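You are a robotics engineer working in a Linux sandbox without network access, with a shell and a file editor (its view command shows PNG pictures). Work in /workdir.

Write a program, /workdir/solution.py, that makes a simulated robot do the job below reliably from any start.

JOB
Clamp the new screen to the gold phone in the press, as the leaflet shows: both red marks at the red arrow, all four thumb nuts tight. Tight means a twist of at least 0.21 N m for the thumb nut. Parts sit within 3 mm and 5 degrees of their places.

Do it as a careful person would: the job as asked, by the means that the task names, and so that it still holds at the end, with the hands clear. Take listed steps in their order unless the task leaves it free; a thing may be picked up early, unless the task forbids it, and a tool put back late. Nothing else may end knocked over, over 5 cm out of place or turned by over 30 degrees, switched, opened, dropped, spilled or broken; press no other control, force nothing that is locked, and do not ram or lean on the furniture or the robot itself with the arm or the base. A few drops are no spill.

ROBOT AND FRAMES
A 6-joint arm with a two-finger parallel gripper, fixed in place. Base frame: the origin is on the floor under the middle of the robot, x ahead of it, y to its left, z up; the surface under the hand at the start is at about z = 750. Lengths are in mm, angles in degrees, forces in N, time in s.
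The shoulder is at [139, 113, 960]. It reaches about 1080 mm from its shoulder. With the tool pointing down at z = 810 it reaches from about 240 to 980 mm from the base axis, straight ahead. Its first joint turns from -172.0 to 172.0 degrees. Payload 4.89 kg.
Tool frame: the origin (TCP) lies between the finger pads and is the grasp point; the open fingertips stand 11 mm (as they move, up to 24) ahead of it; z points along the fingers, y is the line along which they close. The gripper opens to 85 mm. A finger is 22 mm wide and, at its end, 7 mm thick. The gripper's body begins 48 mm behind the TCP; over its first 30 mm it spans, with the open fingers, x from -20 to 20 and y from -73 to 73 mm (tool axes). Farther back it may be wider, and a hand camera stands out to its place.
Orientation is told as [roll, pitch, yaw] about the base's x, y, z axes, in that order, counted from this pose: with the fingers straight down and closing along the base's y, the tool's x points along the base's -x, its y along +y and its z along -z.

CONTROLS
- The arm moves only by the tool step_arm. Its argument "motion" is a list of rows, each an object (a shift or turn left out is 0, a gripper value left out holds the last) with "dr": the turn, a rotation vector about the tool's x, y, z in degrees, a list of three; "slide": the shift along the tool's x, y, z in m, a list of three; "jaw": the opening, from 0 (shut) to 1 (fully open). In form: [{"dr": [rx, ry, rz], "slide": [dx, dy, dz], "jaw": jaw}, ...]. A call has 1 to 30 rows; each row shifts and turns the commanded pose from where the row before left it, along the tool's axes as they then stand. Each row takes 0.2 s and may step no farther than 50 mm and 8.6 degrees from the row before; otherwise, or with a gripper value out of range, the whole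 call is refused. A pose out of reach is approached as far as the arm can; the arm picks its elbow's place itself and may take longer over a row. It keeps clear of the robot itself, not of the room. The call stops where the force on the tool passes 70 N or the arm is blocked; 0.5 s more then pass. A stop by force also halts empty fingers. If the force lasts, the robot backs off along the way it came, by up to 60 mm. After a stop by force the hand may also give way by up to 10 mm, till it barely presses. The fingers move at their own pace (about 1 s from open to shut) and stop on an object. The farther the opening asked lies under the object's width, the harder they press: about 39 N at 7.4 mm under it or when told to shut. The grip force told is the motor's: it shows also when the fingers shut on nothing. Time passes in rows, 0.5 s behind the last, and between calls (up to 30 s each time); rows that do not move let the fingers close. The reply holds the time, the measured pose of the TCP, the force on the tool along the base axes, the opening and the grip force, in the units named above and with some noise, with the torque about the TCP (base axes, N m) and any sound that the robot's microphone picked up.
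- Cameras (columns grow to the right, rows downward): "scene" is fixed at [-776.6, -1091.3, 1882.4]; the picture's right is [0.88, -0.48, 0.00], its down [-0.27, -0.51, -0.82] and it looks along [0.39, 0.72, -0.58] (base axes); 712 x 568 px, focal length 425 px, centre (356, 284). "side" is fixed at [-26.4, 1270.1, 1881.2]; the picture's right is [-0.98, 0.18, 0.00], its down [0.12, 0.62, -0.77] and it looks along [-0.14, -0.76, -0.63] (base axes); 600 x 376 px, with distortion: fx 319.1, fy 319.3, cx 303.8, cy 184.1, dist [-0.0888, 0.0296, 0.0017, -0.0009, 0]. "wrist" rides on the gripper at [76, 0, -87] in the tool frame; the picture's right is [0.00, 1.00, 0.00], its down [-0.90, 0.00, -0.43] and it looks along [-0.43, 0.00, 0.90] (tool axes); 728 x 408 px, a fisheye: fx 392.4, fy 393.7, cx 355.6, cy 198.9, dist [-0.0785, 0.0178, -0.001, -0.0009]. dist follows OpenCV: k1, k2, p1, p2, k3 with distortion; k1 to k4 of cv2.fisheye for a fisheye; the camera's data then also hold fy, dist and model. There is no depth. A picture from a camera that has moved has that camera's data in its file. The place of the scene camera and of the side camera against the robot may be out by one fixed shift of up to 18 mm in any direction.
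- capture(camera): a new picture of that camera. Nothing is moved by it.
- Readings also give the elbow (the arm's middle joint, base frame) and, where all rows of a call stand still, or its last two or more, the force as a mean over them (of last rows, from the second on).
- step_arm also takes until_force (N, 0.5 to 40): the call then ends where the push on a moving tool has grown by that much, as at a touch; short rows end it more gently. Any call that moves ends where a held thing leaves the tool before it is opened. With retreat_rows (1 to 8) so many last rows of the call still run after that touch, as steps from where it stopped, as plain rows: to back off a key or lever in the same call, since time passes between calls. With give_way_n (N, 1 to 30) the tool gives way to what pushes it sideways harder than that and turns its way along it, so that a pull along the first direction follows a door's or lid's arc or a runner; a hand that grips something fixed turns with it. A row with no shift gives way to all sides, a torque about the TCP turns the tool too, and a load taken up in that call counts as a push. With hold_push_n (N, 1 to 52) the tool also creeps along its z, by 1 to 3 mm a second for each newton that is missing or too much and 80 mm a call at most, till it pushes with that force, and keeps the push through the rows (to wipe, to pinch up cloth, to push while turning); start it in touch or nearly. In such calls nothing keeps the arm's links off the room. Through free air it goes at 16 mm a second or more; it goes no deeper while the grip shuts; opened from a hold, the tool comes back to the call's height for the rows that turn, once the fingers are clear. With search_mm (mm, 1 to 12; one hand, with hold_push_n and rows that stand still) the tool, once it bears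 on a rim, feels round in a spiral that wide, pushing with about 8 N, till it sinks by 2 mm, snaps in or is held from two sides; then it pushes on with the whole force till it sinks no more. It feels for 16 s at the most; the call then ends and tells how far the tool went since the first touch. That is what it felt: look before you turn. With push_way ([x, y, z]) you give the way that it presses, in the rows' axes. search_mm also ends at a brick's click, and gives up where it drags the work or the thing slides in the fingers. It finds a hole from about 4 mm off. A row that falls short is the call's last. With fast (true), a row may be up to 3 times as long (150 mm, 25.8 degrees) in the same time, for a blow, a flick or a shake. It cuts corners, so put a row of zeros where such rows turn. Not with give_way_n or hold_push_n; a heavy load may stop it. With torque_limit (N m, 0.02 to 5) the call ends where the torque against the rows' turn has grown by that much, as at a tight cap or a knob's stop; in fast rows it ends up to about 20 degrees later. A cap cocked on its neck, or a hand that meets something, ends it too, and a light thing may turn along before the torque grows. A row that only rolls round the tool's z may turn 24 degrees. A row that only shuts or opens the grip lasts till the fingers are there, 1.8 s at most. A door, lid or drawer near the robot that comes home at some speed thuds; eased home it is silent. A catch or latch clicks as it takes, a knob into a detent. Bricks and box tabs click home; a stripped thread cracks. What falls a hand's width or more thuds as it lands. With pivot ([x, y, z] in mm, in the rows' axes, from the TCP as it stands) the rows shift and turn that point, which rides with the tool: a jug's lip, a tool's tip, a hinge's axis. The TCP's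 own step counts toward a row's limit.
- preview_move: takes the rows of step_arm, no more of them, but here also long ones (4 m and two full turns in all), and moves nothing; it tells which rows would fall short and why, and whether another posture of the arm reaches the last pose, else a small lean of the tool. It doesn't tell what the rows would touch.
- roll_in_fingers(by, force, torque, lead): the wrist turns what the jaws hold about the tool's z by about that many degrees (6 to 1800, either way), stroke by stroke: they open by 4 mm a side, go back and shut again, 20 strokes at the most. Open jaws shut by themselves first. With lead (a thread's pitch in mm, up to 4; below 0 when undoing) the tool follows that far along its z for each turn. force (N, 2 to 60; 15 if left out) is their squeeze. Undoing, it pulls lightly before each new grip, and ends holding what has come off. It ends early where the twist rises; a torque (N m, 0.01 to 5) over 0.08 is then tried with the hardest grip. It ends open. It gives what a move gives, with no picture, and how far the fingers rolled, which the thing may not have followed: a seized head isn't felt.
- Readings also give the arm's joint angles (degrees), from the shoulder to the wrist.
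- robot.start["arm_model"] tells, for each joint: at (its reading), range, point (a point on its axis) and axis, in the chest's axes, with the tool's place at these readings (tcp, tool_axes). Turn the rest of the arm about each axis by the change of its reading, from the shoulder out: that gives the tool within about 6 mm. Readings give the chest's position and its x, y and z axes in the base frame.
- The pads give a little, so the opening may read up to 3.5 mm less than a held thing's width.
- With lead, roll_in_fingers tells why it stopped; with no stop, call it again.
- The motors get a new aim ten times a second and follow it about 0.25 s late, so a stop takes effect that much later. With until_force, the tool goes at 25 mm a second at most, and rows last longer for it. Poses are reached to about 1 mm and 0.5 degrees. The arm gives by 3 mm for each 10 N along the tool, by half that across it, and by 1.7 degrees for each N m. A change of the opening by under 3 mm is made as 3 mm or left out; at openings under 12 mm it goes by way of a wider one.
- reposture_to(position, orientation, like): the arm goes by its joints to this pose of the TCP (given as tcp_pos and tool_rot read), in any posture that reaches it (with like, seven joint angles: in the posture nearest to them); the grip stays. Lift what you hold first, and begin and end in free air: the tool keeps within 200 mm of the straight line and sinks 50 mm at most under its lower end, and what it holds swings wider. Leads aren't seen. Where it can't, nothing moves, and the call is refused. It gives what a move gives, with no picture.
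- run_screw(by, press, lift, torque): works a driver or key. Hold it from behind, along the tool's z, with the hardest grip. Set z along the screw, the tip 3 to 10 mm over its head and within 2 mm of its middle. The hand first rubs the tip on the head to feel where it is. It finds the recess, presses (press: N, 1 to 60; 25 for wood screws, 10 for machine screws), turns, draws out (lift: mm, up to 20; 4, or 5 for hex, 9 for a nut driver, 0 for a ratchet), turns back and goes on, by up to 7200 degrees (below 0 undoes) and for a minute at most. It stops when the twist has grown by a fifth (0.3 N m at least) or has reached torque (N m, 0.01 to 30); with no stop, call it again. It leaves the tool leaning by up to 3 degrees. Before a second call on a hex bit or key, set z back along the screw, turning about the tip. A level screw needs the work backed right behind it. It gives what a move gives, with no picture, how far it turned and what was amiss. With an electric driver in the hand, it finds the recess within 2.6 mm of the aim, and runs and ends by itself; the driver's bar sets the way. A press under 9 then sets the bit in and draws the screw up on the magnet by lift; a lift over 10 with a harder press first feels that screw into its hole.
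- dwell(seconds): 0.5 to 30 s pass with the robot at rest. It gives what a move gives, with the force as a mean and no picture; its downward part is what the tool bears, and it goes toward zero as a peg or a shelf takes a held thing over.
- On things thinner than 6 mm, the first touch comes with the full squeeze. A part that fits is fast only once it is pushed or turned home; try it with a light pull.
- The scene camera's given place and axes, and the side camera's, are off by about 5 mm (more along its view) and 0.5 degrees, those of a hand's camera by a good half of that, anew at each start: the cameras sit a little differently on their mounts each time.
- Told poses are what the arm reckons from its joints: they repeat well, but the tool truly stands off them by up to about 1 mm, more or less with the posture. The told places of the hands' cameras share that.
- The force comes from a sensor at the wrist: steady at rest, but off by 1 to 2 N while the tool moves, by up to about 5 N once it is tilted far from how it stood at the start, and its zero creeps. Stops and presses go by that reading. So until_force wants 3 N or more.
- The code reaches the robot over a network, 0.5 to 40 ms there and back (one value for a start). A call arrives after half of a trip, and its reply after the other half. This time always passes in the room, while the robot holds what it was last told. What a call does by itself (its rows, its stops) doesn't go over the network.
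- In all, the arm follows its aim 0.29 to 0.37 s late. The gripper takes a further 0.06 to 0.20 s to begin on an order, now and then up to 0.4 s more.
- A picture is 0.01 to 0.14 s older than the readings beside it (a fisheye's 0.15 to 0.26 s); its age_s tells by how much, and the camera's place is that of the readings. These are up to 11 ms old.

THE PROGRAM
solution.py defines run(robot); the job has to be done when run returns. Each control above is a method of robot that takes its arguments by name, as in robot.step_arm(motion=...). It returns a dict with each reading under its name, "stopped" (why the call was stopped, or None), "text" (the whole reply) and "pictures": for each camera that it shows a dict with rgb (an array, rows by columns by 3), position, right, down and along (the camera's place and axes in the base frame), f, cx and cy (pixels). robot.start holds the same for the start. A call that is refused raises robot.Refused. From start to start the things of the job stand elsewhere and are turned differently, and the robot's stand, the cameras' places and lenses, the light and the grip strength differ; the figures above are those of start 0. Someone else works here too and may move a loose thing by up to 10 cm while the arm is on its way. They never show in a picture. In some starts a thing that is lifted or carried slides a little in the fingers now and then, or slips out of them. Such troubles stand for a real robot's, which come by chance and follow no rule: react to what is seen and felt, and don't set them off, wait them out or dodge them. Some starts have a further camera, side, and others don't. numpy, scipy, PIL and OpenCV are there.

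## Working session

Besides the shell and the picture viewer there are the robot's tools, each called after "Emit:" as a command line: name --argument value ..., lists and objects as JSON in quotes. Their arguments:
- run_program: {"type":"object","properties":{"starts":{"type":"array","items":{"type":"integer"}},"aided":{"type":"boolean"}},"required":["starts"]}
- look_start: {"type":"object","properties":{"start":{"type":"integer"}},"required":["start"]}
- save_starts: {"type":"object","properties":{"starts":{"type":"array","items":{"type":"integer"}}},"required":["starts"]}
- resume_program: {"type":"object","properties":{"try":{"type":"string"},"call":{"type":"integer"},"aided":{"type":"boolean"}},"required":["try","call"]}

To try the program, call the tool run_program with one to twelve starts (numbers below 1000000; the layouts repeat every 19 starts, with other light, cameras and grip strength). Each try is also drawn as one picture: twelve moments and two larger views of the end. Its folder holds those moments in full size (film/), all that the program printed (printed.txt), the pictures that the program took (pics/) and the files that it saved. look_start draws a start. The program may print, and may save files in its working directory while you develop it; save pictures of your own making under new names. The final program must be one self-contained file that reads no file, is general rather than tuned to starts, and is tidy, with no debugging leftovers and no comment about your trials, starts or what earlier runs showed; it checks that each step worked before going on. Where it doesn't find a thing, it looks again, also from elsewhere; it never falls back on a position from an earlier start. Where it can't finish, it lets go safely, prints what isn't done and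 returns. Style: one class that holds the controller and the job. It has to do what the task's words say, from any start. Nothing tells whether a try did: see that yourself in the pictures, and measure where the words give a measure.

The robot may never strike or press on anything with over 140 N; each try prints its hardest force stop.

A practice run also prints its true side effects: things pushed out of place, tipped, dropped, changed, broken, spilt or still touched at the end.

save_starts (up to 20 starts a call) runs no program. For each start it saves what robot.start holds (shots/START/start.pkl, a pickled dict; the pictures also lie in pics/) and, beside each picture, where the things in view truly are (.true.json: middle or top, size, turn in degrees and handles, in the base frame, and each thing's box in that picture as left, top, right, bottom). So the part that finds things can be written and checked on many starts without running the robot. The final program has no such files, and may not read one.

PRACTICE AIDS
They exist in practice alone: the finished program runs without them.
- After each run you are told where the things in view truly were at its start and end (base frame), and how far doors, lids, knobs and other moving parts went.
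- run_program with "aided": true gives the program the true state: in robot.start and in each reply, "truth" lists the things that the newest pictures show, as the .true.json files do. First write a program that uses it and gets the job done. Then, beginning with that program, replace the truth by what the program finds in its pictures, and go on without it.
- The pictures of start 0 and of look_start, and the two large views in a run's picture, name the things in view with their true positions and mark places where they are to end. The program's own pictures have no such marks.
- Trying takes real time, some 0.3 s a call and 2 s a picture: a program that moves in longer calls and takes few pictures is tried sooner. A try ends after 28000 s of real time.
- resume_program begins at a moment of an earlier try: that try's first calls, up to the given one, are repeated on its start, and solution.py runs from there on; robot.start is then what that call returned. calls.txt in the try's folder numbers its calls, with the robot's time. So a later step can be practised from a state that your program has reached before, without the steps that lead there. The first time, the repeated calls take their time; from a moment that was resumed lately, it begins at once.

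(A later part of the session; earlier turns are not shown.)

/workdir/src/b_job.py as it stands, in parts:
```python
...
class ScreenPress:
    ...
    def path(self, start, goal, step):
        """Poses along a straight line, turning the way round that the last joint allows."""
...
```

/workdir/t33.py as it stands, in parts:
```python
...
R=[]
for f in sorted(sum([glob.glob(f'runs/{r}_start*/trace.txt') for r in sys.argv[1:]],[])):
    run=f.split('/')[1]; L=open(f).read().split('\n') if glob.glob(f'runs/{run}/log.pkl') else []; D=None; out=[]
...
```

View /workdir/runs/059_start97/film.png

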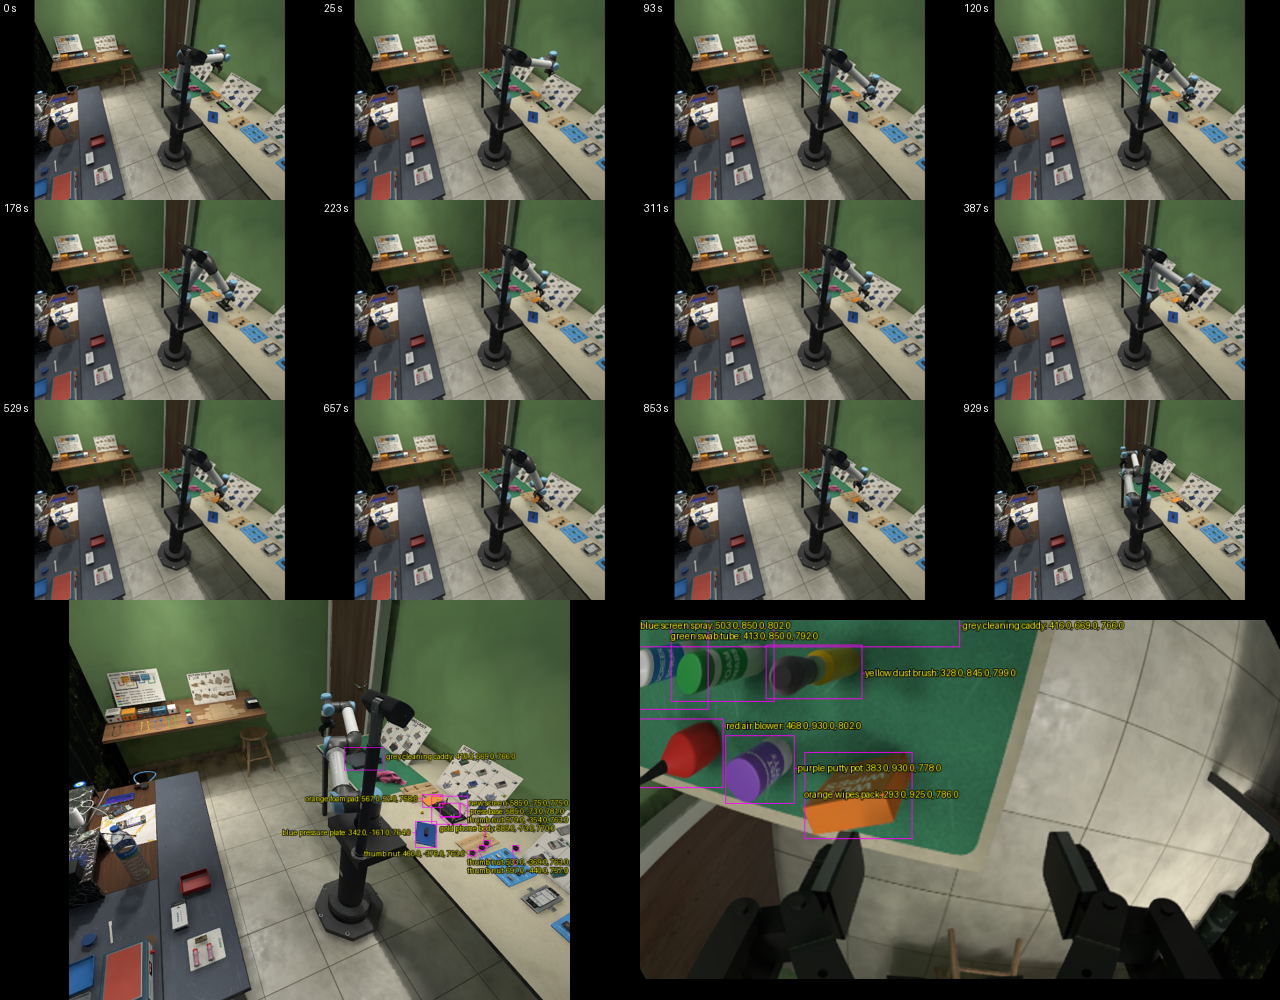

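```bash
cd /workdir; cat src/c_dev.py; cat m.py; cat mkres.py; cat x_res.py; ls runs/059_start97/pics | head; ls runs/059_start97/pics | wc -l; sed -n 1,10p runs/059_start97/calls.txt | cut -c1-250
```

```text
# ---- development only
import pickle, functools, traceback, time
np.set_printoptions(suppress=True, linewidth=220, precision=2)
TRUE_NAMES = {'stud': 'xx', 'press': 'press base', 'phone': 'gold phone', 'screen': 'new screen', 'foam pad': 'foam pad', 'pressure plate': 'pressure plate', 'buffer': 'buffer', 'thumb nut': 'thumb nut'}
LOG = []; LOOKS = open('looks.pkl', 'wb')
import builtins
TRACE = open('trace.txt', 'w')
def tprint(*a): builtins.print(*a, file=TRACE, flush=True)
CAP = [None]
_mv = make_view
def show(x):
    if isinstance(x, np.ndarray) and x.shape == (4, 4):
        if x[2, 2] < 0: return 'T<%.1f %.1f %.1f y%.1f t%.1f>' % (*x[:3, 3], yaw_and_lean(x)[0], tilt(x))
        return 'P<%.1f %.1f %.1f y%.1f t%.1f>' % (*x[:3, 3], bearing(x[:, 0]), tilt(x))
    if isinstance(x, SimpleNamespace): return getattr(x, 'name', None) or ('view%s' % getattr(x, 'n', '') if hasattr(x, 'rgb') else 'fit')
    if isinstance(x, (tuple, list)): return '(' + ' '.join(show(y) for y in x) + ')'
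    if isinstance(x, float): return '%.2f' % x
    return str(x)
DEPTH = [0]; JOB = [None]
def truth(job, name, near=None):
    T = [t for t in ((CAP[0] if CAP[0] and CAP[0]['_t'] == job.reply['time_s'] else job.reply).get('truth') or []) if TRUE_NAMES[name] in t['name'] and 'centre' in t]
    if near is not None and T: T = [min(T, key=lambda t: length(np.subtract(t['centre'][:2], near[:2, 3])))]
    return ' '.join('TRUE[%s z%s y%s t%s]' % (t['centre'][:2], t.get('foot_top_z'), round(wrap(t.get('yaw', 0) + 90)), t.get('tilt')) for t in T)
def traced(name, f, method=True):
    @functools.wraps(f)
    def g(*a, **k):
        job = JOB[0]
        if name in ('fetch', 'lay', 'fit_flat', 'fit_ring', 'survey', 'tighten', 'set_down', 'fit_nut', 'twist', 'thread', 'put_aside', 'find_press_again', 'approach_ring'):
            tprint('  ' * DEPTH[0] + '> ' + name, show(a[method:]), 't=%.0f' % job.reply['time_s'])
        DEPTH[0] += 1
        try: r = f(*a, **k)
        finally: DEPTH[0] -= 1
        extra = ''
        if name in ('locate', 'track'): extra = truth(job, a[0].name, a[1]) + ' #%d' % (len(LOG) - 1)
        if name == 'follow_press': extra = show(job.press) + truth(job, 'press')
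        if name == 'check_grip': extra = 'gap %.1f f%.0f grip %s %s at %s %s #%d' % (job.gap, job.reply['grasp_force'], job.grip[:3, 3], turn_of(DOWN @ job.grip @ flat((0, 0, 0), 0 if job.grip[1, 1] > 0 else 180)), show(job.tool @ job.grip), truth(job, job.part.name, job.tool), len(LOG) - 1)
        if name in ('feel', 'set_down'): extra = show(job.tool) + ' F%s' % job.reply['wrist_force'] + (truth(job, job.part.name, job.tool) if job.part else '')
        if name == 'move':
            if k.get('until_force', 4) > 4 or ('until_force' in k and a[2] == 3): tprint('  ' * DEPTH[0] + 'push', r, show(job.tool), 'gap', job.gap, truth(job, job.part.name, job.tool) if job.part else '')
            if r or 'until_force' in k: return r
            extra = show(job.tool) + str(job.reply['stopped'])[:150]
        tprint('  ' * DEPTH[0] + name, show(a[method:]) if name not in ('check_grip', 'follow_press', 'approach_flat', 'approach_ring', 'take', 'ring_grasp', 'locate') else '', '->', show(r), extra) if name not in ('fit_flat', 'fit_ring', 'lay', 'survey', 'fetch') else None
        return r
    return g
for n in ('move', 'feel', 'find_press', 'survey', 'follow_press', 'approach_flat', 'approach_ring', 'approach_fallen', 'take_by_faces', 'check_grip', 'take', 'fetch', 'find_press_again', 'set_down', 'lay', 'fit_flat', 'fit_ring', 'tighten', 'fit_nut', 'ring_grasp', 'sightings', 'find_stud', 'regrip', 'ring_on', 'ease', 'spin', 'thread', 'put_aside'):
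    if hasattr(ScreenPress, n): setattr(ScreenPress, n, traced(n, getattr(ScreenPress, n)))
locate_flat = traced('locate', locate_flat, False); range_flat = traced('locate', range_flat, False); locate_ring = traced('locate', locate_ring, False); track = traced('track', track, False); locate_fallen = traced('locate', locate_fallen, False)
def _log(self, tag): r = self.reply; tprint('  ' * DEPTH[0] + tag, show(self.tool), 'F', r['wrist_force'], 'T', r['ft_torque'][2], 'gap', self.gap, r['grasp_force'], (r['stopped'] or '')[:130], truth(self, self.part.name if self.part else 'thumb nut', self.tool), r['text'][:260].replace('\n', ' ') if tag == 'search' else '')
_step = ScreenPress.step
def step(self, rows, **k):
    r = _step(self, rows, **k)
    if 'search_mm' in k: _log(self, 'search')
    elif 'torque_limit' in k: _log(self, 'stroke')
    elif len(rows) == 1 and list(rows[0]) == ['dr']: _log(self, 'nudge')
    return r
ScreenPress.step = step
_refine = refine
def refine(part, pose, views, spread, mount=None):
    f = _refine(part, pose, views, spread, mount)
    if JOB[0].press is not None or mount is not None: tprint('  ' * DEPTH[0] + '. refine %s sup %.2f seen %.2f sc %.2f' % (part.name, f.support, f.seen, contrast(part, f.pose[None], views, 1.5)[0]), show(f.pose))
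    return f
_look = ScreenPress.look
def look(self):
    v = _look(self); v.n = len(LOG)
    LOG.append(None); pickle.dump(dict(pic=CAP[0]['pictures']['wrist'], tool=self.tool, gap=self.gap, truth=CAP[0].get('truth'), part=self.part and self.part.name, grip=self.grip, press=self.press, t=self.reply['time_s']), LOOKS); LOOKS.flush(); dump(self)
    return v
ScreenPress.look = look
def dump(job):
    pickle.dump(dict(log=None, mount=job.mount, level=job.level, press=job.press, marker=job.marker[1], studs=job.studs, bias=job.bias, homes=job.homes, cloud=job.obstacles.data), open('log.pkl', 'wb'))
class Spy:
    def __init__(s, r): s._r = r
    def __getattr__(s, n): return getattr(s._r, n)
    last = {}
    def step_arm(s, **k):
        r = s._r.step_arm(**k); job = JOB[0]
        if job.press is not None and job.marker[0] is PLATE_RIM:
            for t in r.get('truth') or []:
                if 'centre' in t and (t['name'] in ('yellow buffer', 'blue pressure plate', 'orange foam pad', 'new screen')) and t['centre'][2] < 798 and job.in_press(frame(t['centre'])):
                    key = t['name'][:6] + str(int(np.argmin([apart(frame(t['centre']), frame(job.stud_top(i))) for i in range(4)])) if 'buffer' in t['name'] else '')
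                    now = (t['foot_top_z'], t['tilt'])
                    if s.last.get(key) != now and not job.part: tprint('WATCH t=%.1f' % r['time_s'], key, now, 'rows', len(k['motion']), list(k['motion'][0])); s.last[key] = now
        return r
    def capture(s, **k):
        CAP[0] = r = s._r.capture(**k); r['_t'] = JOB[0].reply['time_s']; return r
def run(robot):
    job = JOB[0] = ScreenPress(Spy(robot)); t0 = time.time()
    try: job.run()
    except Exception: tprint(traceback.format_exc()); print(traceback.format_exc()[-300:])
    import resource; print('END t=%.0f real=%.0f cpu=%.0f mem=%d' % (job.reply['time_s'], time.time() - t0, time.process_time(), resource.getrusage(0).ru_maxrss // 1024)); dump(job)
import sys
from dv import *
sc=float(sys.argv[2]); ims=[]
for a in sys.argv[3:]:
    r,ids=a.split(':'); D=load(r)
    for i in ids.split(','):
        im=cv2.resize(raw(D,int(i)),None,fx=sc,fy=sc,interpolation=cv2.INTER_AREA); cv2.putText(im,r[-7:]+' '+i,(5,18),0,.6,(255,0,255),2); ims.append(im)
mont(ims,int(sys.argv[1]))
# mkres.py run:start:time:PART ... -> x_res.py (resume harness for flat parts)
import sys
from dv import *
S={}
for a in sys.argv[1:]:
    r,s,t,p=a.split(':'); D=load(f'{r}_start{s}'); L=min(D['log'],key=lambda l:abs(l['t']-float(t)))
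    S[tuple(L['tool'][:3,3].round().tolist())]=dict(part=p,mount=D['mount'].tolist(),press=L['press'].tolist(),bias=np.asarray(D['bias']).tolist(),level=float(D['level']),homes={k:v.tolist() for k,v in D['homes'].items()},cloud=D['cloud'].round().tolist())
open('x_res.py','w').write('''
STATES = %r
def build(self):
    S = STATES[min(STATES, key=lambda k: length(self.tool[:3, 3] - k))]
    self.mount, self.press, self.bias, self.level = np.array(S['mount']), np.array(S['press']), np.array(S['bias']), S['level']
    self.homes = {k: np.array(v) for k, v in S['homes'].items()}; self.avoid(np.array(S['cloud']))
    self.settle(); self.aim = self.tool; part = globals()[S['part']]
    self.marker = (PAD, frame((0, 0, PAD.seat))) if part is PLATE else (BASE, np.eye(4))
    _fetch = self.fetch; first = [(self.place_of(part), self.look())]
    def fetch(p, hints):
        h = hints or list(first); first.clear(); return _fetch(p, h)
    self.fetch = fetch
    tprint('RESULT', show(self.fit_flat(part)))
ScreenPress.build = build
''' % S)
def restore(job):
    job.mount = np.array([[0.9999994126527225, -0.0009791608089851583, 0.00046469163979894374, -1.9582941221545633], [0.0009722210304376956, 0.9998913807254098, 0.014706513431177218, -2.026657459407631], [-0.00047904120691874324, -0.01470605301036171, 0.9998917454026603, 1.82791439269521], [0.0, 0.0, 0.0, 1.0]])
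    job.press = np.array([[0.9975250700654054, -0.0703116959759045, 0.0, 626.0794680964709], [0.0703116959759045, 0.9975250700654054, 0.0, -296.14398574479924], [0.0, 0.0, 0.9999999999999999, 749.5273053963682], [0.0, 0.0, 0.0, 1.0]])
    job.studs = np.array([[71.61157946348999, 41.31034066727062, 61.0], [-71.01616275405198, -40.54557437540793, 61.0], [73.60814745027005, -41.60787298921526, 61.0], [-72.12589893644099, 41.0182967618618, 61.0]])
    job.bias = np.array([-0.25658673546338956, 0.23624506076647672, -0.0676899770614])
    job.level = 749.5273053963682; job.marker = (PLATE_RIM, np.array([[0.9999975751257878, -0.0022022131015276814, 0.0, 1.1072212598441882], [0.0022022131015276814, 0.9999975751257878, 0.0, -0.22575622735532003], [0.0, 0.0, 1.0, 33.1], [0.0, 0.0, 0.0, 1.0]]))
    job.homes = {k: np.array(v) for k, v in {'phone': [[0.9957167176999265, 0.09245657409229799, 0.0, 506.9761783324474], [-0.09245657409229799, 0.9957167176999265, -0.0, -147.6746851914857], [-0.0, 0.0, 0.9999999999999999, 766.0278787072208], [0.0, 0.0, 0.0, 1.0]], 'screen': [[0.9955959243147565, 0.09374836258754382, 0.0, 516.3259135436984], [-0.09374836258754382, 0.9955959243147565, -0.0, -58.46321317521554], [-0.0, 0.0, 1.0, 763.9472212055389], [0.0, 0.0, 0.0, 1.0]], 'foam pad': [[0.09185654296536155, -0.9957722508256859, 0.0, 636.4362204543522], [0.9957722508256859, 0.09185654296536155, 0.0, -114.21972603002516], [0.0, 0.0, 1.0, 766.2400354510793], [0.0, 0.0, 0.0, 1.0]], 'pressure plate': [[-0.9485183896520148, -0.3167220618964658, 0.0, 401.11624983039763], [0.3167220618964658, -0.9485183896520148, 0.0, -352.8715159873922], [0.0, 0.0, 1.0, 749.8114279417331], [0.0, 0.0, 0.0, 1.0]]}.items()}
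    job.note(job.robot.dwell(seconds=0.5)); job.aim = job.tool
    job.avoid(np.array([[0.0, 0.0, 0.0], [690.0, -342.0, 804.0], [690.0, -342.0, 810.0], [690.0, -336.0, 798.0], [690.0, -336.0, 804.0], [690.0, -336.0, 810.0], [690.0, -336.0, 816.0], [690.0, -258.0, 804.0], [696.0, -342.0, 804.0], [696.0, -342.0, 810.0], [696.0, -336.0, 798.0], [696.0, -336.0, 804.0], [696.0, -336.0, 810.0], [696.0, -336.0, 816.0], [696.0, -264.0, 810.0], [696.0, -258.0, 804.0], [696.0, -258.0, 810.0], [696.0, -252.0, 804.0], [696.0, -252.0, 810.0], [696.0, -246.0, 810.0], [696.0, -240.0, 810.0], [696.0, -240.0, 816.0], [702.0, -342.0, 804.0], [702.0, -342.0, 810.0], [702.0, -342.0, 816.0], [702.0, -336.0, 786.0], [702.0, -336.0, 798.0], [702.0, -336.0, 804.0], [702.0, -336.0, 810.0], [702.0, -336.0, 816.0], [702.0, -330.0, 798.0], [702.0, -330.0, 804.0], [702.0, -330.0, 810.0], [702.0, -330.0, 816.0], [702.0, -324.0, 804.0], [702.0, -324.0, 816.0], [702.0, -264.0, 804.0], [702.0, -258.0, 798.0], [702.0, -258.0, 804.0], [702.0, -258.0, 810.0], [702.0, -252.0, 798.0], [702.0, -252.0, 804.0], [702.0, -252.0, 810.0], [702.0, -252.0, 816.0], [702.0, -246.0, 798.0], [702.0, -246.0, 804.0], [702.0, -246.0, 810.0], [702.0, -246.0, 816.0], [702.0, -240.0, 816.0], [708.0, -342.0, 804.0], [708.0, -342.0, 810.0], [708.0, -342.0, 816.0], [708.0, -336.0, 786.0], [708.0, -336.0, 792.0], [708.0, -336.0, 798.0], [708.0, -336.0, 804.0], [708.0, -336.0, 810.0], [708.0, -336.0, 816.0], [708.0, -330.0, 798.0], [708.0, -330.0, 804.0], [708.0, -330.0, 810.0], [708.0, -330.0, 816.0], [708.0, -324.0, 804.0], [708.0, -324.0, 810.0], [708.0, -258.0, 798.0], [708.0, -252.0, 810.0], [708.0, -252.0, 816.0], [708.0, -246.0, 810.0], [708.0, -246.0, 816.0], [714.0, -342.0, 792.0], [714.0, -342.0, 810.0], [714.0, -336.0, 792.0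], [714.0, -336.0, 804.0], [714.0, -336.0, 810.0], [714.0, -330.0, 804.0], [714.0, -330.0, 810.0], [714.0, -330.0, 816.0], [714.0, -324.0, 810.0], [714.0, -246.0, 804.0], [726.0, 204.0, 792.0], [726.0, 246.0, 792.0], [732.0, 204.0, 792.0], [732.0, 210.0, 792.0], [732.0, 240.0, 786.0], [732.0, 240.0, 792.0], [732.0, 246.0, 786.0], [732.0, 246.0, 792.0], [732.0, 252.0, 798.0], [738.0, 192.0, 786.0], [738.0, 198.0, 786.0], [738.0, 198.0, 792.0], [738.0, 204.0, 792.0], [738.0, 204.0, 798.0], [738.0, 210.0, 798.0], [738.0, 234.0, 786.0], [738.0, 240.0, 786.0], [738.0, 240.0, 792.0], [738.0, 246.0, 786.0], [738.0, 246.0, 792.0], [738.0, 246.0, 798.0], [738.0, 252.0, 798.0], [744.0, 192.0, 786.0], [744.0, 198.0, 786.0], [744.0, 198.0, 792.0], [744.0, 204.0, 792.0], [744.0, 204.0, 798.0], [744.0, 204.0, 810.0], [744.0, 204.0, 816.0], [744.0, 210.0, 798.0], [744.0, 210.0, 804.0], [744.0, 234.0, 786.0], [744.0, 234.0, 792.0], [744.0, 240.0, 786.0], [744.0, 240.0, 792.0], [744.0, 246.0, 792.0], [744.0, 246.0, 798.0], [744.0, 252.0, 798.0], [744.0, 252.0, 804.0], [750.0, -750.0, 792.0], [750.0, -744.0, 786.0], [750.0, 192.0, 786.0], [750.0, 192.0, 792.0], [750.0, 198.0, 786.0], [750.0, 198.0, 792.0], [750.0, 198.0, 798.0], [750.0, 204.0, 792.0], [750.0, 204.0, 798.0], [750.0, 204.0, 804.0], [750.0, 204.0, 810.0], [750.0, 204.0, 816.0], [750.0, 204.0, 822.0], [750.0, 204.0, 828.0], [750.0, 210.0, 798.0], [750.0, 210.0, 804.0], [750.0, 210.0, 810.0], [750.0, 210.0, 816.0], [750.0, 210.0, 822.0], [750.0, 234.0, 786.0], [750.0, 234.0, 792.0], [750.0, 240.0, 786.0], [750.0, 240.0, 792.0], [750.0, 240.0, 798.0], [750.0, 246.0, 792.0], [750.0, 246.0, 798.0], [750.0, 252.0, 804.0], [756.0, -750.0, 786.0], [756.0, -750.0, 792.0], [756.0, -744.0, 786.0], [756.0, -744.0, 792.0], [756.0, 192.0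, 792.0], [756.0, 198.0, 792.0], [756.0, 198.0, 798.0], [756.0, 204.0, 798.0], [756.0, 204.0, 804.0], [756.0, 204.0, 816.0], [756.0, 204.0, 822.0], [756.0, 204.0, 828.0], [756.0, 204.0, 834.0], [756.0, 210.0, 804.0], [756.0, 210.0, 810.0], [756.0, 210.0, 816.0], [756.0, 210.0, 834.0], [756.0, 216.0, 810.0], [756.0, 240.0, 792.0], [756.0, 240.0, 798.0], [756.0, 246.0, 798.0], [762.0, -750.0, 798.0], [762.0, -744.0, 786.0], [762.0, -744.0, 792.0], [762.0, -738.0, 786.0], [762.0, 192.0, 792.0], [762.0, 198.0, 792.0], [762.0, 198.0, 798.0], [762.0, 198.0, 804.0], [762.0, 198.0, 816.0], [762.0, 198.0, 828.0], [762.0, 204.0, 798.0], [762.0, 204.0, 804.0], [762.0, 204.0, 816.0], [762.0, 204.0, 822.0], [762.0, 204.0, 828.0], [762.0, 204.0, 834.0], [762.0, 210.0, 804.0], [762.0, 210.0, 810.0], [762< truncated 67130 characters >4.0, 870.0], [840.0, -198.0, 840.0], [840.0, -198.0, 846.0], [840.0, -198.0, 852.0], [840.0, -198.0, 858.0], [840.0, -198.0, 864.0], [840.0, -198.0, 870.0], [840.0, -192.0, 852.0], [840.0, -192.0, 858.0], [840.0, -192.0, 864.0], [840.0, -186.0, 846.0], [840.0, -186.0, 852.0], [840.0, -186.0, 858.0], [840.0, -186.0, 864.0], [840.0, -186.0, 870.0], [840.0, -180.0, 828.0], [840.0, -180.0, 834.0], [840.0, -180.0, 846.0], [840.0, -180.0, 852.0], [840.0, -180.0, 858.0], [840.0, -180.0, 864.0], [840.0, -180.0, 870.0], [840.0, -180.0, 876.0], [840.0, -174.0, 834.0], [840.0, -174.0, 846.0], [840.0, -174.0, 852.0], [840.0, -174.0, 858.0], [840.0, -174.0, 864.0], [840.0, -174.0, 870.0], [840.0, -168.0, 834.0], [840.0, -168.0, 852.0], [840.0, -168.0, 858.0], [840.0, -168.0, 864.0], [840.0, -162.0, 834.0], [840.0, -162.0, 852.0], [840.0, -162.0, 858.0], [840.0, -156.0, 834.0], [840.0, -156.0, 840.0], [840.0, -150.0, 834.0], [840.0, -150.0, 840.0], [840.0, -144.0, 834.0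], [840.0, -144.0, 840.0], [840.0, -144.0, 852.0], [840.0, -144.0, 858.0], [840.0, -144.0, 864.0], [840.0, -138.0, 834.0], [840.0, -138.0, 840.0], [840.0, -138.0, 846.0], [840.0, -138.0, 852.0], [840.0, -138.0, 858.0], [840.0, -132.0, 840.0], [840.0, -132.0, 846.0], [840.0, -132.0, 852.0], [840.0, -132.0, 858.0], [840.0, -126.0, 840.0], [840.0, -126.0, 846.0], [840.0, -126.0, 852.0], [840.0, -126.0, 858.0], [840.0, -126.0, 870.0], [840.0, -120.0, 840.0], [840.0, -120.0, 846.0], [840.0, -120.0, 852.0], [840.0, -120.0, 858.0], [840.0, -120.0, 870.0], [846.0, -486.0, 906.0], [846.0, -486.0, 912.0], [846.0, -486.0, 918.0], [846.0, -480.0, 900.0], [846.0, -480.0, 906.0], [846.0, -480.0, 912.0], [846.0, -474.0, 894.0], [846.0, -474.0, 900.0], [846.0, -474.0, 906.0], [846.0, -474.0, 912.0], [846.0, -468.0, 882.0], [846.0, -468.0, 888.0], [846.0, -468.0, 894.0], [846.0, -468.0, 900.0], [846.0, -468.0, 906.0], [846.0, -462.0, 882.0], [846.0, -462.0, 900.0], [846.0, -414.0, 870.0], [846.0, -414.0, 876.0], [846.0, -414.0, 882.0], [846.0, -414.0, 888.0], [846.0, -414.0, 894.0], [846.0, -408.0, 870.0], [846.0, -408.0, 876.0], [846.0, -408.0, 882.0], [846.0, -408.0, 888.0], [846.0, -402.0, 870.0], [846.0, -402.0, 876.0], [846.0, -402.0, 882.0], [846.0, -402.0, 888.0], [846.0, -402.0, 894.0], [846.0, -396.0, 870.0], [846.0, -396.0, 882.0], [846.0, -396.0, 888.0], [846.0, -390.0, 888.0], [846.0, -390.0, 894.0], [846.0, -384.0, 888.0], [846.0, -372.0, 882.0], [846.0, -372.0, 888.0], [846.0, -366.0, 870.0], [846.0, -366.0, 876.0], [846.0, -366.0, 882.0], [846.0, -366.0, 888.0], [846.0, -360.0, 864.0], [846.0, -360.0, 870.0], [846.0, -360.0, 876.0], [846.0, -360.0, 882.0], [846.0, -360.0, 888.0], [846.0, -360.0, 894.0], [846.0, -354.0, 870.0], [846.0, -354.0, 876.0], [846.0, -354.0, 882.0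], [846.0, -354.0, 888.0], [846.0, -354.0, 894.0], [846.0, -348.0, 876.0], [846.0, -348.0, 882.0], [846.0, -348.0, 888.0], [846.0, -348.0, 894.0], [846.0, -342.0, 888.0], [846.0, -342.0, 894.0], [846.0, -336.0, 876.0], [846.0, -336.0, 882.0], [846.0, -336.0, 888.0], [846.0, -336.0, 894.0], [846.0, -330.0, 870.0], [846.0, -330.0, 876.0], [846.0, -330.0, 882.0], [846.0, -330.0, 888.0], [846.0, -330.0, 894.0], [846.0, -330.0, 900.0], [846.0, -324.0, 864.0], [846.0, -324.0, 870.0], [846.0, -324.0, 876.0], [846.0, -324.0, 882.0], [846.0, -324.0, 888.0], [846.0, -324.0, 894.0], [846.0, -318.0, 864.0], [846.0, -318.0, 870.0], [846.0, -318.0, 876.0], [846.0, -318.0, 882.0], [846.0, -318.0, 888.0], [846.0, -312.0, 870.0], [846.0, -312.0, 876.0], [846.0, -306.0, 870.0], [846.0, -306.0, 876.0], [846.0, -282.0, 882.0], [846.0, -276.0, 876.0], [846.0, -276.0, 882.0], [846.0, -276.0, 894.0], [846.0, -270.0, 870.0], [846.0, -270.0, 876.0], [846.0, -270.0, 882.0], [846.0, -270.0, 888.0], [846.0, -264.0, 858.0], [846.0, -264.0, 864.0], [846.0, -264.0, 870.0], [846.0, -264.0, 882.0], [846.0, -264.0, 888.0], [846.0, -240.0, 870.0], [846.0, -240.0, 876.0], [846.0, -240.0, 882.0], [846.0, -234.0, 870.0], [846.0, -234.0, 876.0], [846.0, -234.0, 888.0], [846.0, -228.0, 852.0], [846.0, -228.0, 858.0], [846.0, -228.0, 864.0], [846.0, -228.0, 870.0], [846.0, -228.0, 876.0], [846.0, -228.0, 882.0], [846.0, -228.0, 888.0], [846.0, -222.0, 864.0], [846.0, -222.0, 870.0], [846.0, -222.0, 876.0], [846.0, -222.0, 882.0], [846.0, -216.0, 858.0], [846.0, -216.0, 864.0], [846.0, -216.0, 870.0], [846.0, -216.0, 876.0], [846.0, -216.0, 882.0], [846.0, -216.0, 888.0], [846.0, -210.0, 858.0], [846.0, -210.0, 864.0], [846.0, -210.0, 870.0], [846.0, -210.0, 876.0], [846.0, -210.0, 882.0], [846.0, -210.0, 894.0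], [846.0, -204.0, 858.0], [846.0, -204.0, 864.0], [846.0, -204.0, 870.0], [846.0, -204.0, 882.0], [846.0, -198.0, 858.0], [846.0, -198.0, 864.0], [846.0, -198.0, 870.0], [846.0, -198.0, 876.0], [846.0, -192.0, 852.0], [846.0, -192.0, 858.0], [846.0, -192.0, 864.0], [846.0, -192.0, 870.0], [846.0, -192.0, 876.0], [846.0, -186.0, 852.0], [846.0, -186.0, 858.0], [846.0, -186.0, 864.0], [846.0, -186.0, 870.0], [846.0, -186.0, 876.0], [846.0, -186.0, 888.0], [846.0, -180.0, 852.0], [846.0, -180.0, 858.0], [846.0, -180.0, 864.0], [846.0, -180.0, 870.0], [846.0, -180.0, 876.0], [846.0, -180.0, 882.0], [846.0, -174.0, 852.0], [846.0, -174.0, 858.0], [846.0, -174.0, 864.0], [846.0, -174.0, 870.0], [846.0, -174.0, 876.0], [846.0, -168.0, 858.0], [846.0, -168.0, 864.0], [846.0, -138.0, 852.0], [846.0, -138.0, 858.0], [846.0, -132.0, 846.0], [846.0, -132.0, 852.0], [846.0, -132.0, 858.0], [846.0, -126.0, 852.0], [846.0, -126.0, 858.0], [846.0, -126.0, 864.0], [846.0, -120.0, 852.0], [846.0, -120.0, 858.0], [846.0, -120.0, 864.0], [846.0, -120.0, 870.0], [852.0, -480.0, 912.0], [852.0, -480.0, 918.0], [852.0, -474.0, 894.0], [852.0, -474.0, 912.0], [852.0, -474.0, 918.0], [852.0, -468.0, 888.0], [852.0, -468.0, 894.0], [852.0, -414.0, 876.0], [852.0, -408.0, 876.0], [852.0, -408.0, 882.0], [852.0, -402.0, 876.0], [852.0, -402.0, 882.0], [852.0, -402.0, 888.0], [852.0, -402.0, 894.0], [852.0, -396.0, 894.0], [852.0, -390.0, 888.0], [852.0, -390.0, 894.0], [852.0, -390.0, 900.0], [852.0, -384.0, 888.0], [852.0, -384.0, 894.0], [852.0, -384.0, 900.0], [852.0, -378.0, 894.0], [852.0, -372.0, 894.0], [852.0, -366.0, 870.0], [852.0, -366.0, 876.0], [852.0, -366.0, 882.0], [852.0, -366.0, 888.0], [852.0, -360.0, 876.0], [852.0, -360.0, 882.0], [852.0, -360.0, 888.0], [852.0, -354.0, 876.0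], [852.0, -354.0, 882.0], [852.0, -354.0, 888.0], [852.0, -354.0, 894.0], [852.0, -342.0, 894.0], [852.0, -342.0, 900.0], [852.0, -336.0, 882.0], [852.0, -336.0, 888.0], [852.0, -336.0, 894.0], [852.0, -336.0, 900.0], [852.0, -330.0, 876.0], [852.0, -330.0, 882.0], [852.0, -330.0, 888.0], [852.0, -330.0, 900.0], [852.0, -324.0, 876.0], [852.0, -324.0, 882.0], [852.0, -324.0, 888.0], [852.0, -318.0, 864.0], [852.0, -318.0, 870.0], [852.0, -318.0, 882.0], [852.0, -288.0, 894.0], [852.0, -288.0, 900.0], [852.0, -282.0, 888.0], [852.0, -282.0, 894.0], [852.0, -276.0, 882.0], [852.0, -276.0, 888.0], [852.0, -276.0, 894.0], [852.0, -270.0, 876.0], [852.0, -270.0, 882.0], [852.0, -270.0, 888.0], [852.0, -270.0, 894.0], [852.0, -270.0, 900.0], [852.0, -264.0, 870.0], [852.0, -264.0, 876.0], [852.0, -264.0, 888.0], [852.0, -264.0, 894.0], [852.0, -258.0, 894.0], [852.0, -258.0, 900.0], [852.0, -252.0, 900.0], [852.0, -246.0, 876.0], [852.0, -246.0, 900.0], [852.0, -240.0, 876.0], [852.0, -240.0, 882.0], [852.0, -240.0, 900.0], [852.0, -234.0, 876.0], [852.0, -234.0, 882.0], [852.0, -234.0, 888.0], [852.0, -228.0, 870.0], [852.0, -228.0, 876.0], [852.0, -228.0, 882.0], [852.0, -228.0, 888.0], [852.0, -222.0, 870.0], [852.0, -222.0, 876.0], [852.0, -222.0, 882.0], [852.0, -222.0, 888.0], [852.0, -222.0, 894.0], [852.0, -216.0, 864.0], [852.0, -216.0, 870.0], [852.0, -216.0, 876.0], [852.0, -216.0, 882.0], [852.0, -216.0, 888.0], [852.0, -216.0, 894.0], [852.0, -216.0, 900.0], [852.0, -210.0, 864.0], [852.0, -210.0, 870.0], [852.0, -210.0, 882.0], [852.0, -210.0, 888.0], [852.0, -210.0, 894.0], [852.0, -204.0, 870.0], [852.0, -204.0, 876.0], [852.0, -204.0, 882.0], [852.0, -204.0, 888.0], [852.0, -198.0, 870.0], [852.0, -198.0, 876.0], [852.0, -198.0, 882.0], [852.0, -198.0, 888.0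], [852.0, -198.0, 894.0], [852.0, -192.0, 858.0], [852.0, -192.0, 864.0], [852.0, -192.0, 870.0], [852.0, -192.0, 876.0], [852.0, -192.0, 882.0], [852.0, -192.0, 888.0], [852.0, -186.0, 858.0], [852.0, -186.0, 864.0], [852.0, -186.0, 870.0], [852.0, -186.0, 876.0], [852.0, -186.0, 882.0], [852.0, -186.0, 888.0], [852.0, -180.0, 864.0], [852.0, -180.0, 870.0], [852.0, -180.0, 876.0], [852.0, -180.0, 882.0], [852.0, -174.0, 870.0], [852.0, -168.0, 870.0], [852.0, -138.0, 858.0], [852.0, -132.0, 846.0], [852.0, -132.0, 858.0], [852.0, -132.0, 864.0], [852.0, -126.0, 852.0], [852.0, -126.0, 864.0], [852.0, -126.0, 870.0], [852.0, -120.0, 852.0], [852.0, -120.0, 864.0], [852.0, -120.0, 870.0], [858.0, -354.0, 894.0], [858.0, -354.0, 912.0], [858.0, -348.0, 906.0], [858.0, -348.0, 912.0], [858.0, -342.0, 906.0], [858.0, -342.0, 912.0], [858.0, -342.0, 918.0], [858.0, -336.0, 888.0], [858.0, -336.0, 894.0], [858.0, -336.0, 906.0], [858.0, -336.0, 912.0], [858.0, -336.0, 918.0], [858.0, -330.0, 882.0], [858.0, -330.0, 888.0], [858.0, -330.0, 894.0], [858.0, -330.0, 912.0], [858.0, -330.0, 918.0], [858.0, -324.0, 876.0], [858.0, -324.0, 882.0], [858.0, -324.0, 912.0], [858.0, -324.0, 918.0], [858.0, -294.0, 906.0], [858.0, -294.0, 912.0], [858.0, -288.0, 894.0], [858.0, -288.0, 900.0], [858.0, -288.0, 906.0], [858.0, -282.0, 894.0], [858.0, -282.0, 900.0], [858.0, -276.0, 888.0], [858.0, -276.0, 894.0], [858.0, -276.0, 900.0], [858.0, -270.0, 882.0], [858.0, -270.0, 888.0], [858.0, -270.0, 894.0], [858.0, -270.0, 900.0], [858.0, -270.0, 906.0], [858.0, -264.0, 894.0], [858.0, -264.0, 900.0], [858.0, -264.0, 906.0], [858.0, -258.0, 888.0], [858.0, -258.0, 894.0], [858.0, -258.0, 900.0], [858.0, -258.0, 906.0], [858.0, -252.0, 888.0], [858.0, -252.0, 900.0], [858.0, -252.0, 906.0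], [858.0, -246.0, 888.0], [858.0, -246.0, 894.0], [858.0, -246.0, 900.0], [858.0, -246.0, 906.0], [858.0, -246.0, 912.0], [858.0, -240.0, 894.0], [858.0, -240.0, 906.0], [858.0, -240.0, 912.0], [858.0, -234.0, 882.0], [858.0, -234.0, 888.0], [858.0, -228.0, 888.0], [858.0, -228.0, 894.0], [858.0, -222.0, 876.0], [858.0, -222.0, 888.0], [858.0, -222.0, 894.0], [858.0, -216.0, 882.0], [858.0, -216.0, 888.0], [858.0, -216.0, 894.0], [858.0, -210.0, 876.0], [858.0, -210.0, 882.0], [858.0, -210.0, 888.0], [858.0, -210.0, 894.0], [858.0, -204.0, 876.0], [858.0, -204.0, 882.0], [858.0, -204.0, 888.0], [858.0, -204.0, 894.0], [858.0, -198.0, 876.0], [858.0, -198.0, 882.0], [858.0, -198.0, 888.0], [858.0, -198.0, 894.0], [858.0, -198.0, 900.0], [858.0, -192.0, 864.0], [858.0, -192.0, 876.0], [858.0, -192.0, 882.0], [858.0, -192.0, 888.0], [858.0, -186.0, 876.0], [858.0, -186.0, 882.0], [864.0, -354.0, 912.0], [864.0, -354.0, 918.0], [864.0, -348.0, 918.0], [864.0, -348.0, 924.0], [864.0, -342.0, 906.0], [864.0, -342.0, 912.0], [864.0, -342.0, 918.0], [864.0, -342.0, 924.0], [864.0, -342.0, 930.0], [864.0, -336.0, 906.0], [864.0, -336.0, 918.0], [864.0, -336.0, 924.0], [864.0, -336.0, 930.0], [864.0, -330.0, 918.0], [864.0, -330.0, 924.0], [864.0, -330.0, 930.0], [864.0, -324.0, 912.0], [864.0, -324.0, 918.0], [864.0, -312.0, 906.0], [864.0, -294.0, 906.0], [864.0, -294.0, 912.0], [864.0, -294.0, 918.0], [864.0, -288.0, 900.0], [864.0, -288.0, 906.0], [864.0, -288.0, 912.0], [864.0, -282.0, 900.0], [864.0, -282.0, 906.0], [864.0, -282.0, 912.0], [864.0, -276.0, 894.0], [864.0, -276.0, 900.0], [864.0, -276.0, 906.0], [864.0, -276.0, 912.0], [864.0, -270.0, 906.0], [864.0, -270.0, 912.0], [864.0, -264.0, 900.0], [864.0, -264.0, 906.0], [864.0, -264.0, 912.0], [864.0, -258.0, 894.0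], [864.0, -258.0, 900.0], [864.0, -258.0, 906.0], [864.0, -258.0, 912.0], [864.0, -258.0, 918.0], [864.0, -252.0, 888.0], [864.0, -252.0, 906.0], [864.0, -252.0, 912.0], [864.0, -252.0, 918.0], [864.0, -246.0, 888.0], [864.0, -246.0, 894.0], [864.0, -246.0, 900.0], [864.0, -246.0, 906.0], [864.0, -246.0, 912.0], [864.0, -240.0, 894.0], [864.0, -240.0, 900.0], [864.0, -234.0, 900.0], [864.0, -222.0, 882.0], [864.0, -222.0, 906.0], [864.0, -216.0, 912.0], [864.0, -210.0, 882.0], [864.0, -210.0, 912.0], [864.0, -210.0, 918.0], [864.0, -204.0, 888.0], [864.0, -204.0, 894.0], [864.0, -204.0, 900.0], [864.0, -204.0, 918.0], [864.0, -198.0, 888.0], [864.0, -198.0, 894.0], [864.0, -192.0, 906.0], [864.0, -186.0, 912.0], [870.0, -348.0, 930.0], [870.0, -342.0, 912.0], [870.0, -342.0, 918.0], [870.0, -342.0, 924.0], [870.0, -342.0, 930.0], [870.0, -342.0, 936.0], [870.0, -336.0, 906.0], [870.0, -336.0, 930.0], [870.0, -336.0, 936.0], [870.0, -330.0, 918.0], [870.0, -330.0, 924.0], [870.0, -330.0, 930.0], [870.0, -324.0, 912.0], [870.0, -324.0, 918.0], [870.0, -324.0, 924.0], [870.0, -318.0, 906.0], [870.0, -318.0, 912.0], [870.0, -318.0, 918.0], [870.0, -312.0, 906.0], [870.0, -288.0, 912.0], [870.0, -288.0, 918.0], [870.0, -282.0, 906.0], [870.0, -282.0, 912.0], [870.0, -282.0, 918.0], [870.0, -276.0, 900.0], [870.0, -276.0, 906.0], [870.0, -276.0, 912.0], [870.0, -276.0, 918.0], [870.0, -270.0, 912.0], [870.0, -270.0, 918.0], [870.0, -264.0, 906.0], [870.0, -264.0, 912.0], [870.0, -264.0, 918.0], [870.0, -258.0, 900.0], [870.0, -258.0, 906.0], [870.0, -246.0, 906.0], [870.0, -240.0, 900.0], [870.0, -240.0, 906.0], [870.0, -240.0, 912.0], [870.0, -234.0, 906.0], [870.0, -222.0, 912.0], [870.0, -222.0, 918.0], [870.0, -216.0, 912.0], [870.0, -216.0, 918.0], [870.0, -216.0, 924.0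], [870.0, -210.0, 900.0], [870.0, -210.0, 906.0], [870.0, -210.0, 912.0], [870.0, -210.0, 918.0], [870.0, -210.0, 924.0], [870.0, -204.0, 900.0], [870.0, -204.0, 906.0], [870.0, -204.0, 912.0], [870.0, -204.0, 918.0], [870.0, -204.0, 924.0], [870.0, -198.0, 906.0], [870.0, -198.0, 912.0], [870.0, -198.0, 918.0], [870.0, -192.0, 906.0], [870.0, -192.0, 912.0], [870.0, -192.0, 918.0], [870.0, -186.0, 912.0], [870.0, -186.0, 918.0], [876.0, -342.0, 924.0], [876.0, -342.0, 930.0], [876.0, -330.0, 930.0], [876.0, -330.0, 936.0], [876.0, -318.0, 912.0], [876.0, -312.0, 906.0], [876.0, -312.0, 912.0], [876.0, -246.0, 912.0], [876.0, -216.0, 900.0], [876.0, -216.0, 906.0], [876.0, -216.0, 912.0], [876.0, -210.0, 900.0], [876.0, -210.0, 906.0], [876.0, -210.0, 912.0], [876.0, -204.0, 900.0], [876.0, -204.0, 906.0], [876.0, -204.0, 912.0], [876.0, -204.0, 918.0], [876.0, -198.0, 900.0], [876.0, -198.0, 906.0], [876.0, -198.0, 912.0], [876.0, -192.0, 906.0], [876.0, -186.0, 906.0], [882.0, -216.0, 906.0], [882.0, -216.0, 912.0]]))
def build(self):
    restore(self); self.fit_ring(NUT, 3)
ScreenPress.build = build
000_scene.json
000_scene.png
000_side.json
000_side.png
000_wrist.json
000_wrist.png
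005_wrist.json
005_wrist.png
008_wrist.json
008_wrist.png
354
1 1.9 s step_arm
2 4.9 s step_arm
3 6.0 s dwell
4 6.0 s capture
5 7.8 s step_arm
6 8.8 s dwell
7 8.8 s capture
8 10.9 s step_arm
9 12.0 s dwell
10 12.0 s capture
```

```bash
cd /workdir; cat > pm.py <<'E'
# pm.py cols scale run:ids  -> montage of a try's own pictures by call number ("a-b/k" = every k-th in a range)
import sys,glob,os,cv2,numpy as np
sc=float(sys.argv[2]); cols=int(sys.argv[1]); ims=[]
for a in sys.argv[3:]:
    r,ids=a.split(':'); d=f'runs/{r}'
    have=sorted(int(os.path.basename(f).split('_')[0]) for f in glob.glob(d+'/pics/*_wrist.png'))
    T={int(l.split()[0]):l.split()[1] for l in open(d+'/calls.txt') if l[0].isdigit()}
    sel=[]
    for i in ids.split(','):
        if '-' in i:
            k=1
            if '/' in i: i,k=i.split('/'); k=int(k)
            lo,hi=map(int,i.split('-')); sel+=[h for h in have if lo<=h<=hi][::k]
        else: sel.append(min(have,key=lambda h:abs(h-int(i))))
    for h in sel:
        im=cv2.resize(cv2.imread(f'{d}/pics/{h:03d}_wrist.png'),None,fx=sc,fy=sc,interpolation=cv2.INTER_AREA)
        cv2.putText(im,f'{h} t{T.get(h-1,"")}',(5,16),0,.5,(255,0,255),2); ims.append(im)
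while len(ims)%cols: ims.append(np.zeros_like(ims[0]))
cv2.imwrite('v/a.png',np.vstack([np.hstack(ims[i:i+cols]) for i in range(0,len(ims),cols)])); print(len(ims))
E
awk '$2>150 && $2<330 && /capture/{printf "%s:%s ", $1,$2}' runs/059_start97/calls.txt; echo; python pm.py 4 0.5 059_start97:130-250; cat dv.py
```

```text
98:154.1 101:157.2 109:168.8 112:173.1 116:177.5 119:179.5 127:187.6 130:189.8 134:196.0 137:199.4 145:210.6 148:214.8 153:219.2 156:221.4 160:227.2 165:235.3 168:238.3 171:242.0 174:244.8 177:250.9 180:255.0 183:258.2 186:261.4 190:269.1 193:271.8 200:282.9 203:285.6 211:296.7 214:299.6 222:311.3 225:314.3 233:325.4 236:328.2 
28
import pickle,glob,sys,numpy as np,cv2,time
exec(open('/workdir/src/a_vision.py').read()+open('/workdir/src/b_job.py').read())
np.set_printoptions(suppress=True,linewidth=200,precision=2)
NAMES={'press':'press base','phone':'gold phone','screen':'new screen','foam pad':'foam pad','pressure plate':'pressure plate','buffer':'buffer','thumb nut':'thumb nut'}
def load(run):
    p=glob.glob(f'/workdir/runs/{run}/log.pkl')[0]; D=pickle.load(open(p,'rb'))
    if D['log'] is None:
        D['log']=[]; f=open(p.replace('log.pkl','looks.pkl'),'rb')
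        try:
            while True: D['log'].append(pickle.load(f))
        except (EOFError,pickle.UnpicklingError): pass
    return D
def vw(D,i):
    l=D['log'][i]; v=make_view(l['pic'],D['mount']); hide_fingers(v,l['tool'],l['gap']); return v
def raw(D,i): return D['log'][i]['pic']['rgb'][...,::-1].copy()
def true(D,i,part): return [t for t in D['log'][i]['truth'] or [] if NAMES[part.name] in t['name'] and 'centre' in t]
def draw(im,v,part,pose,sc=1,col=(0,0,255)):
    P,_=silhouette(part,pose,v)
    for u in project(v,transform(pose,P)): cv2.circle(im,tuple(((u+.5)*sc-.5).round().astype(int)),1,col,-1)
def mont(ims,cols,f='/workdir/v/a.png'):
    ims=list(ims)
    while len(ims)%cols: ims.append(ims[0]*0)
    cv2.imwrite(f,np.vstack([np.hstack(ims[k:k+cols]) for k in range(0,len(ims),cols)]))
def sh(x): return 'P<%.1f %.1f %.1f y%.1f t%.1f>' % (*x[:3, 3], bearing(x[:, 0]), tilt(x))
if __name__=='__main__':
    D=load(sys.argv[1]); sc=float(sys.argv[3]); ims=[]
    for i in sys.argv[4:]:
        im=cv2.resize(raw(D,int(i)),None,fx=sc,fy=sc,interpolation=cv2.INTER_AREA if sc<1 else cv2.INTER_CUBIC); cv2.putText(im,i,(5,18),0,.6,(255,0,255),2); ims.append(im)
    mont(ims,int(sys.argv[2]))
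```

View /workdir/v/a.png

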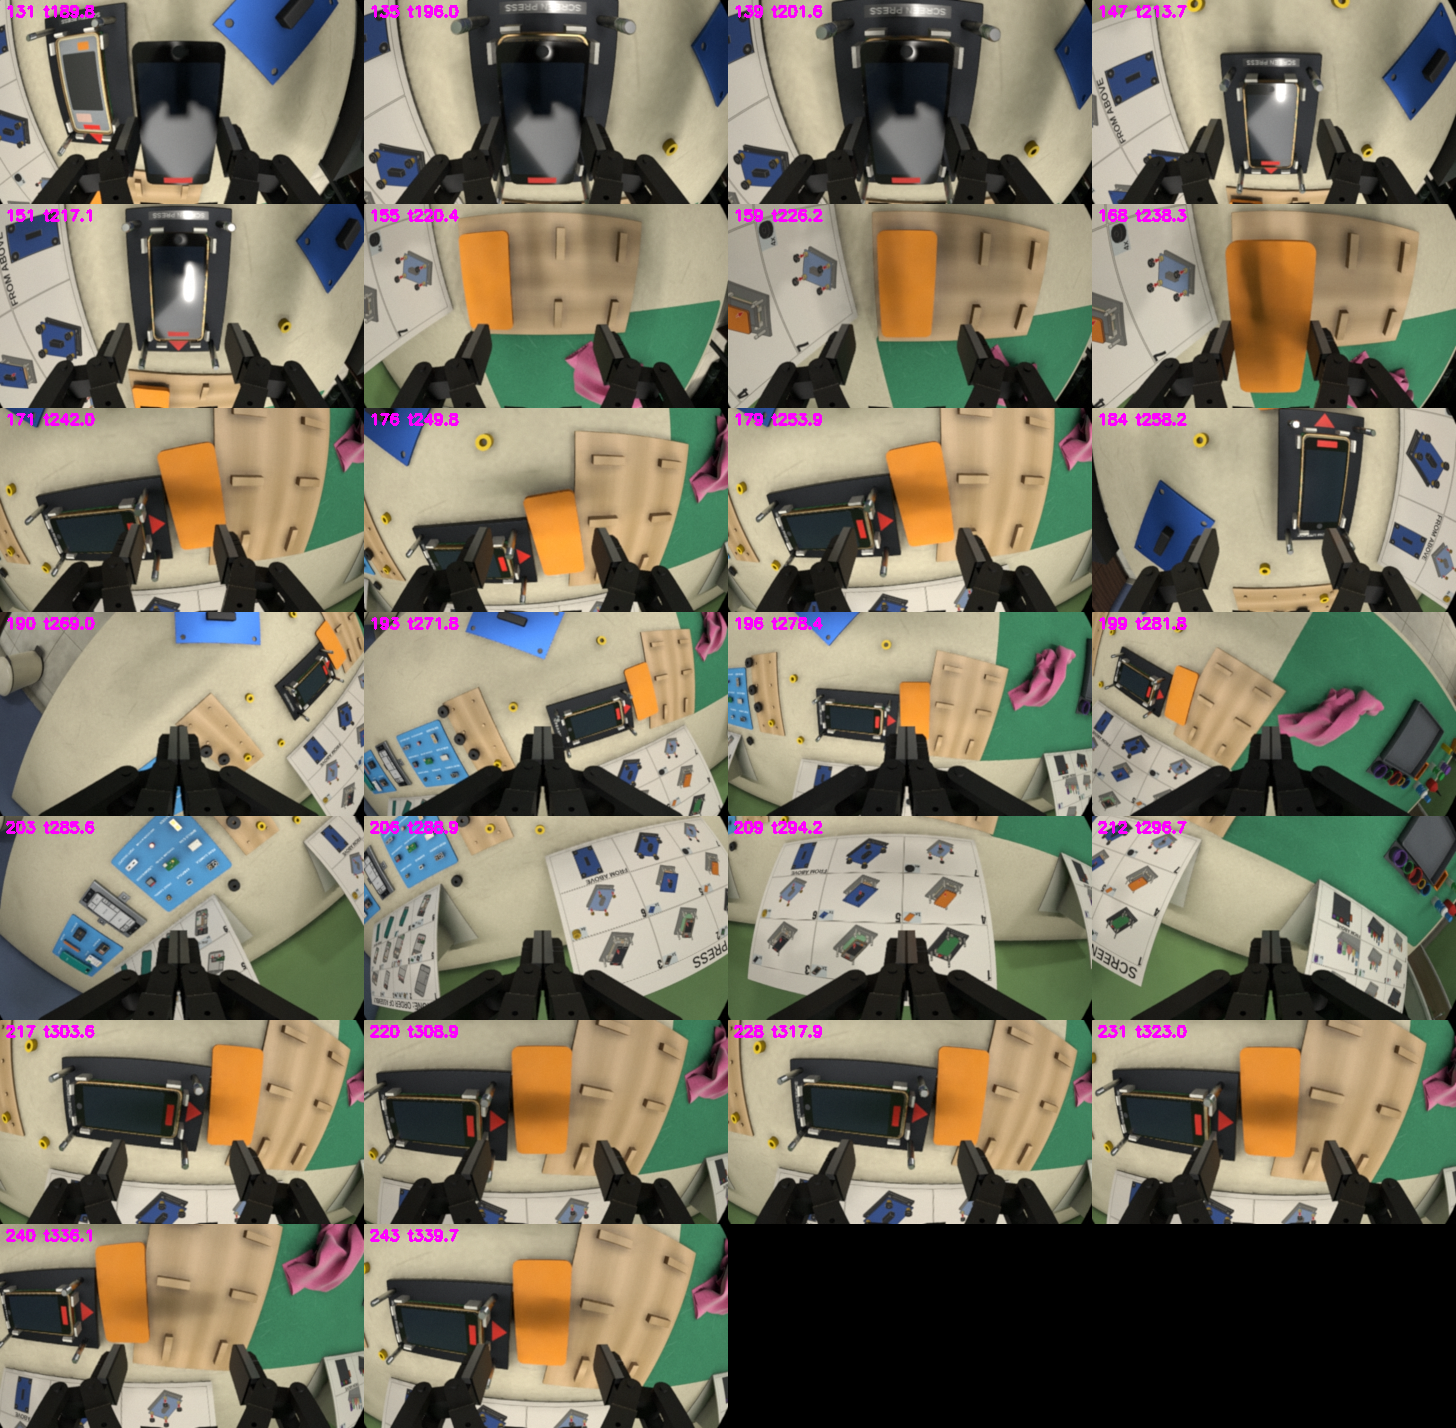

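```bash
cd /workdir; python pm.py 4 0.5 059_start100:75-215
```

```text
28
```

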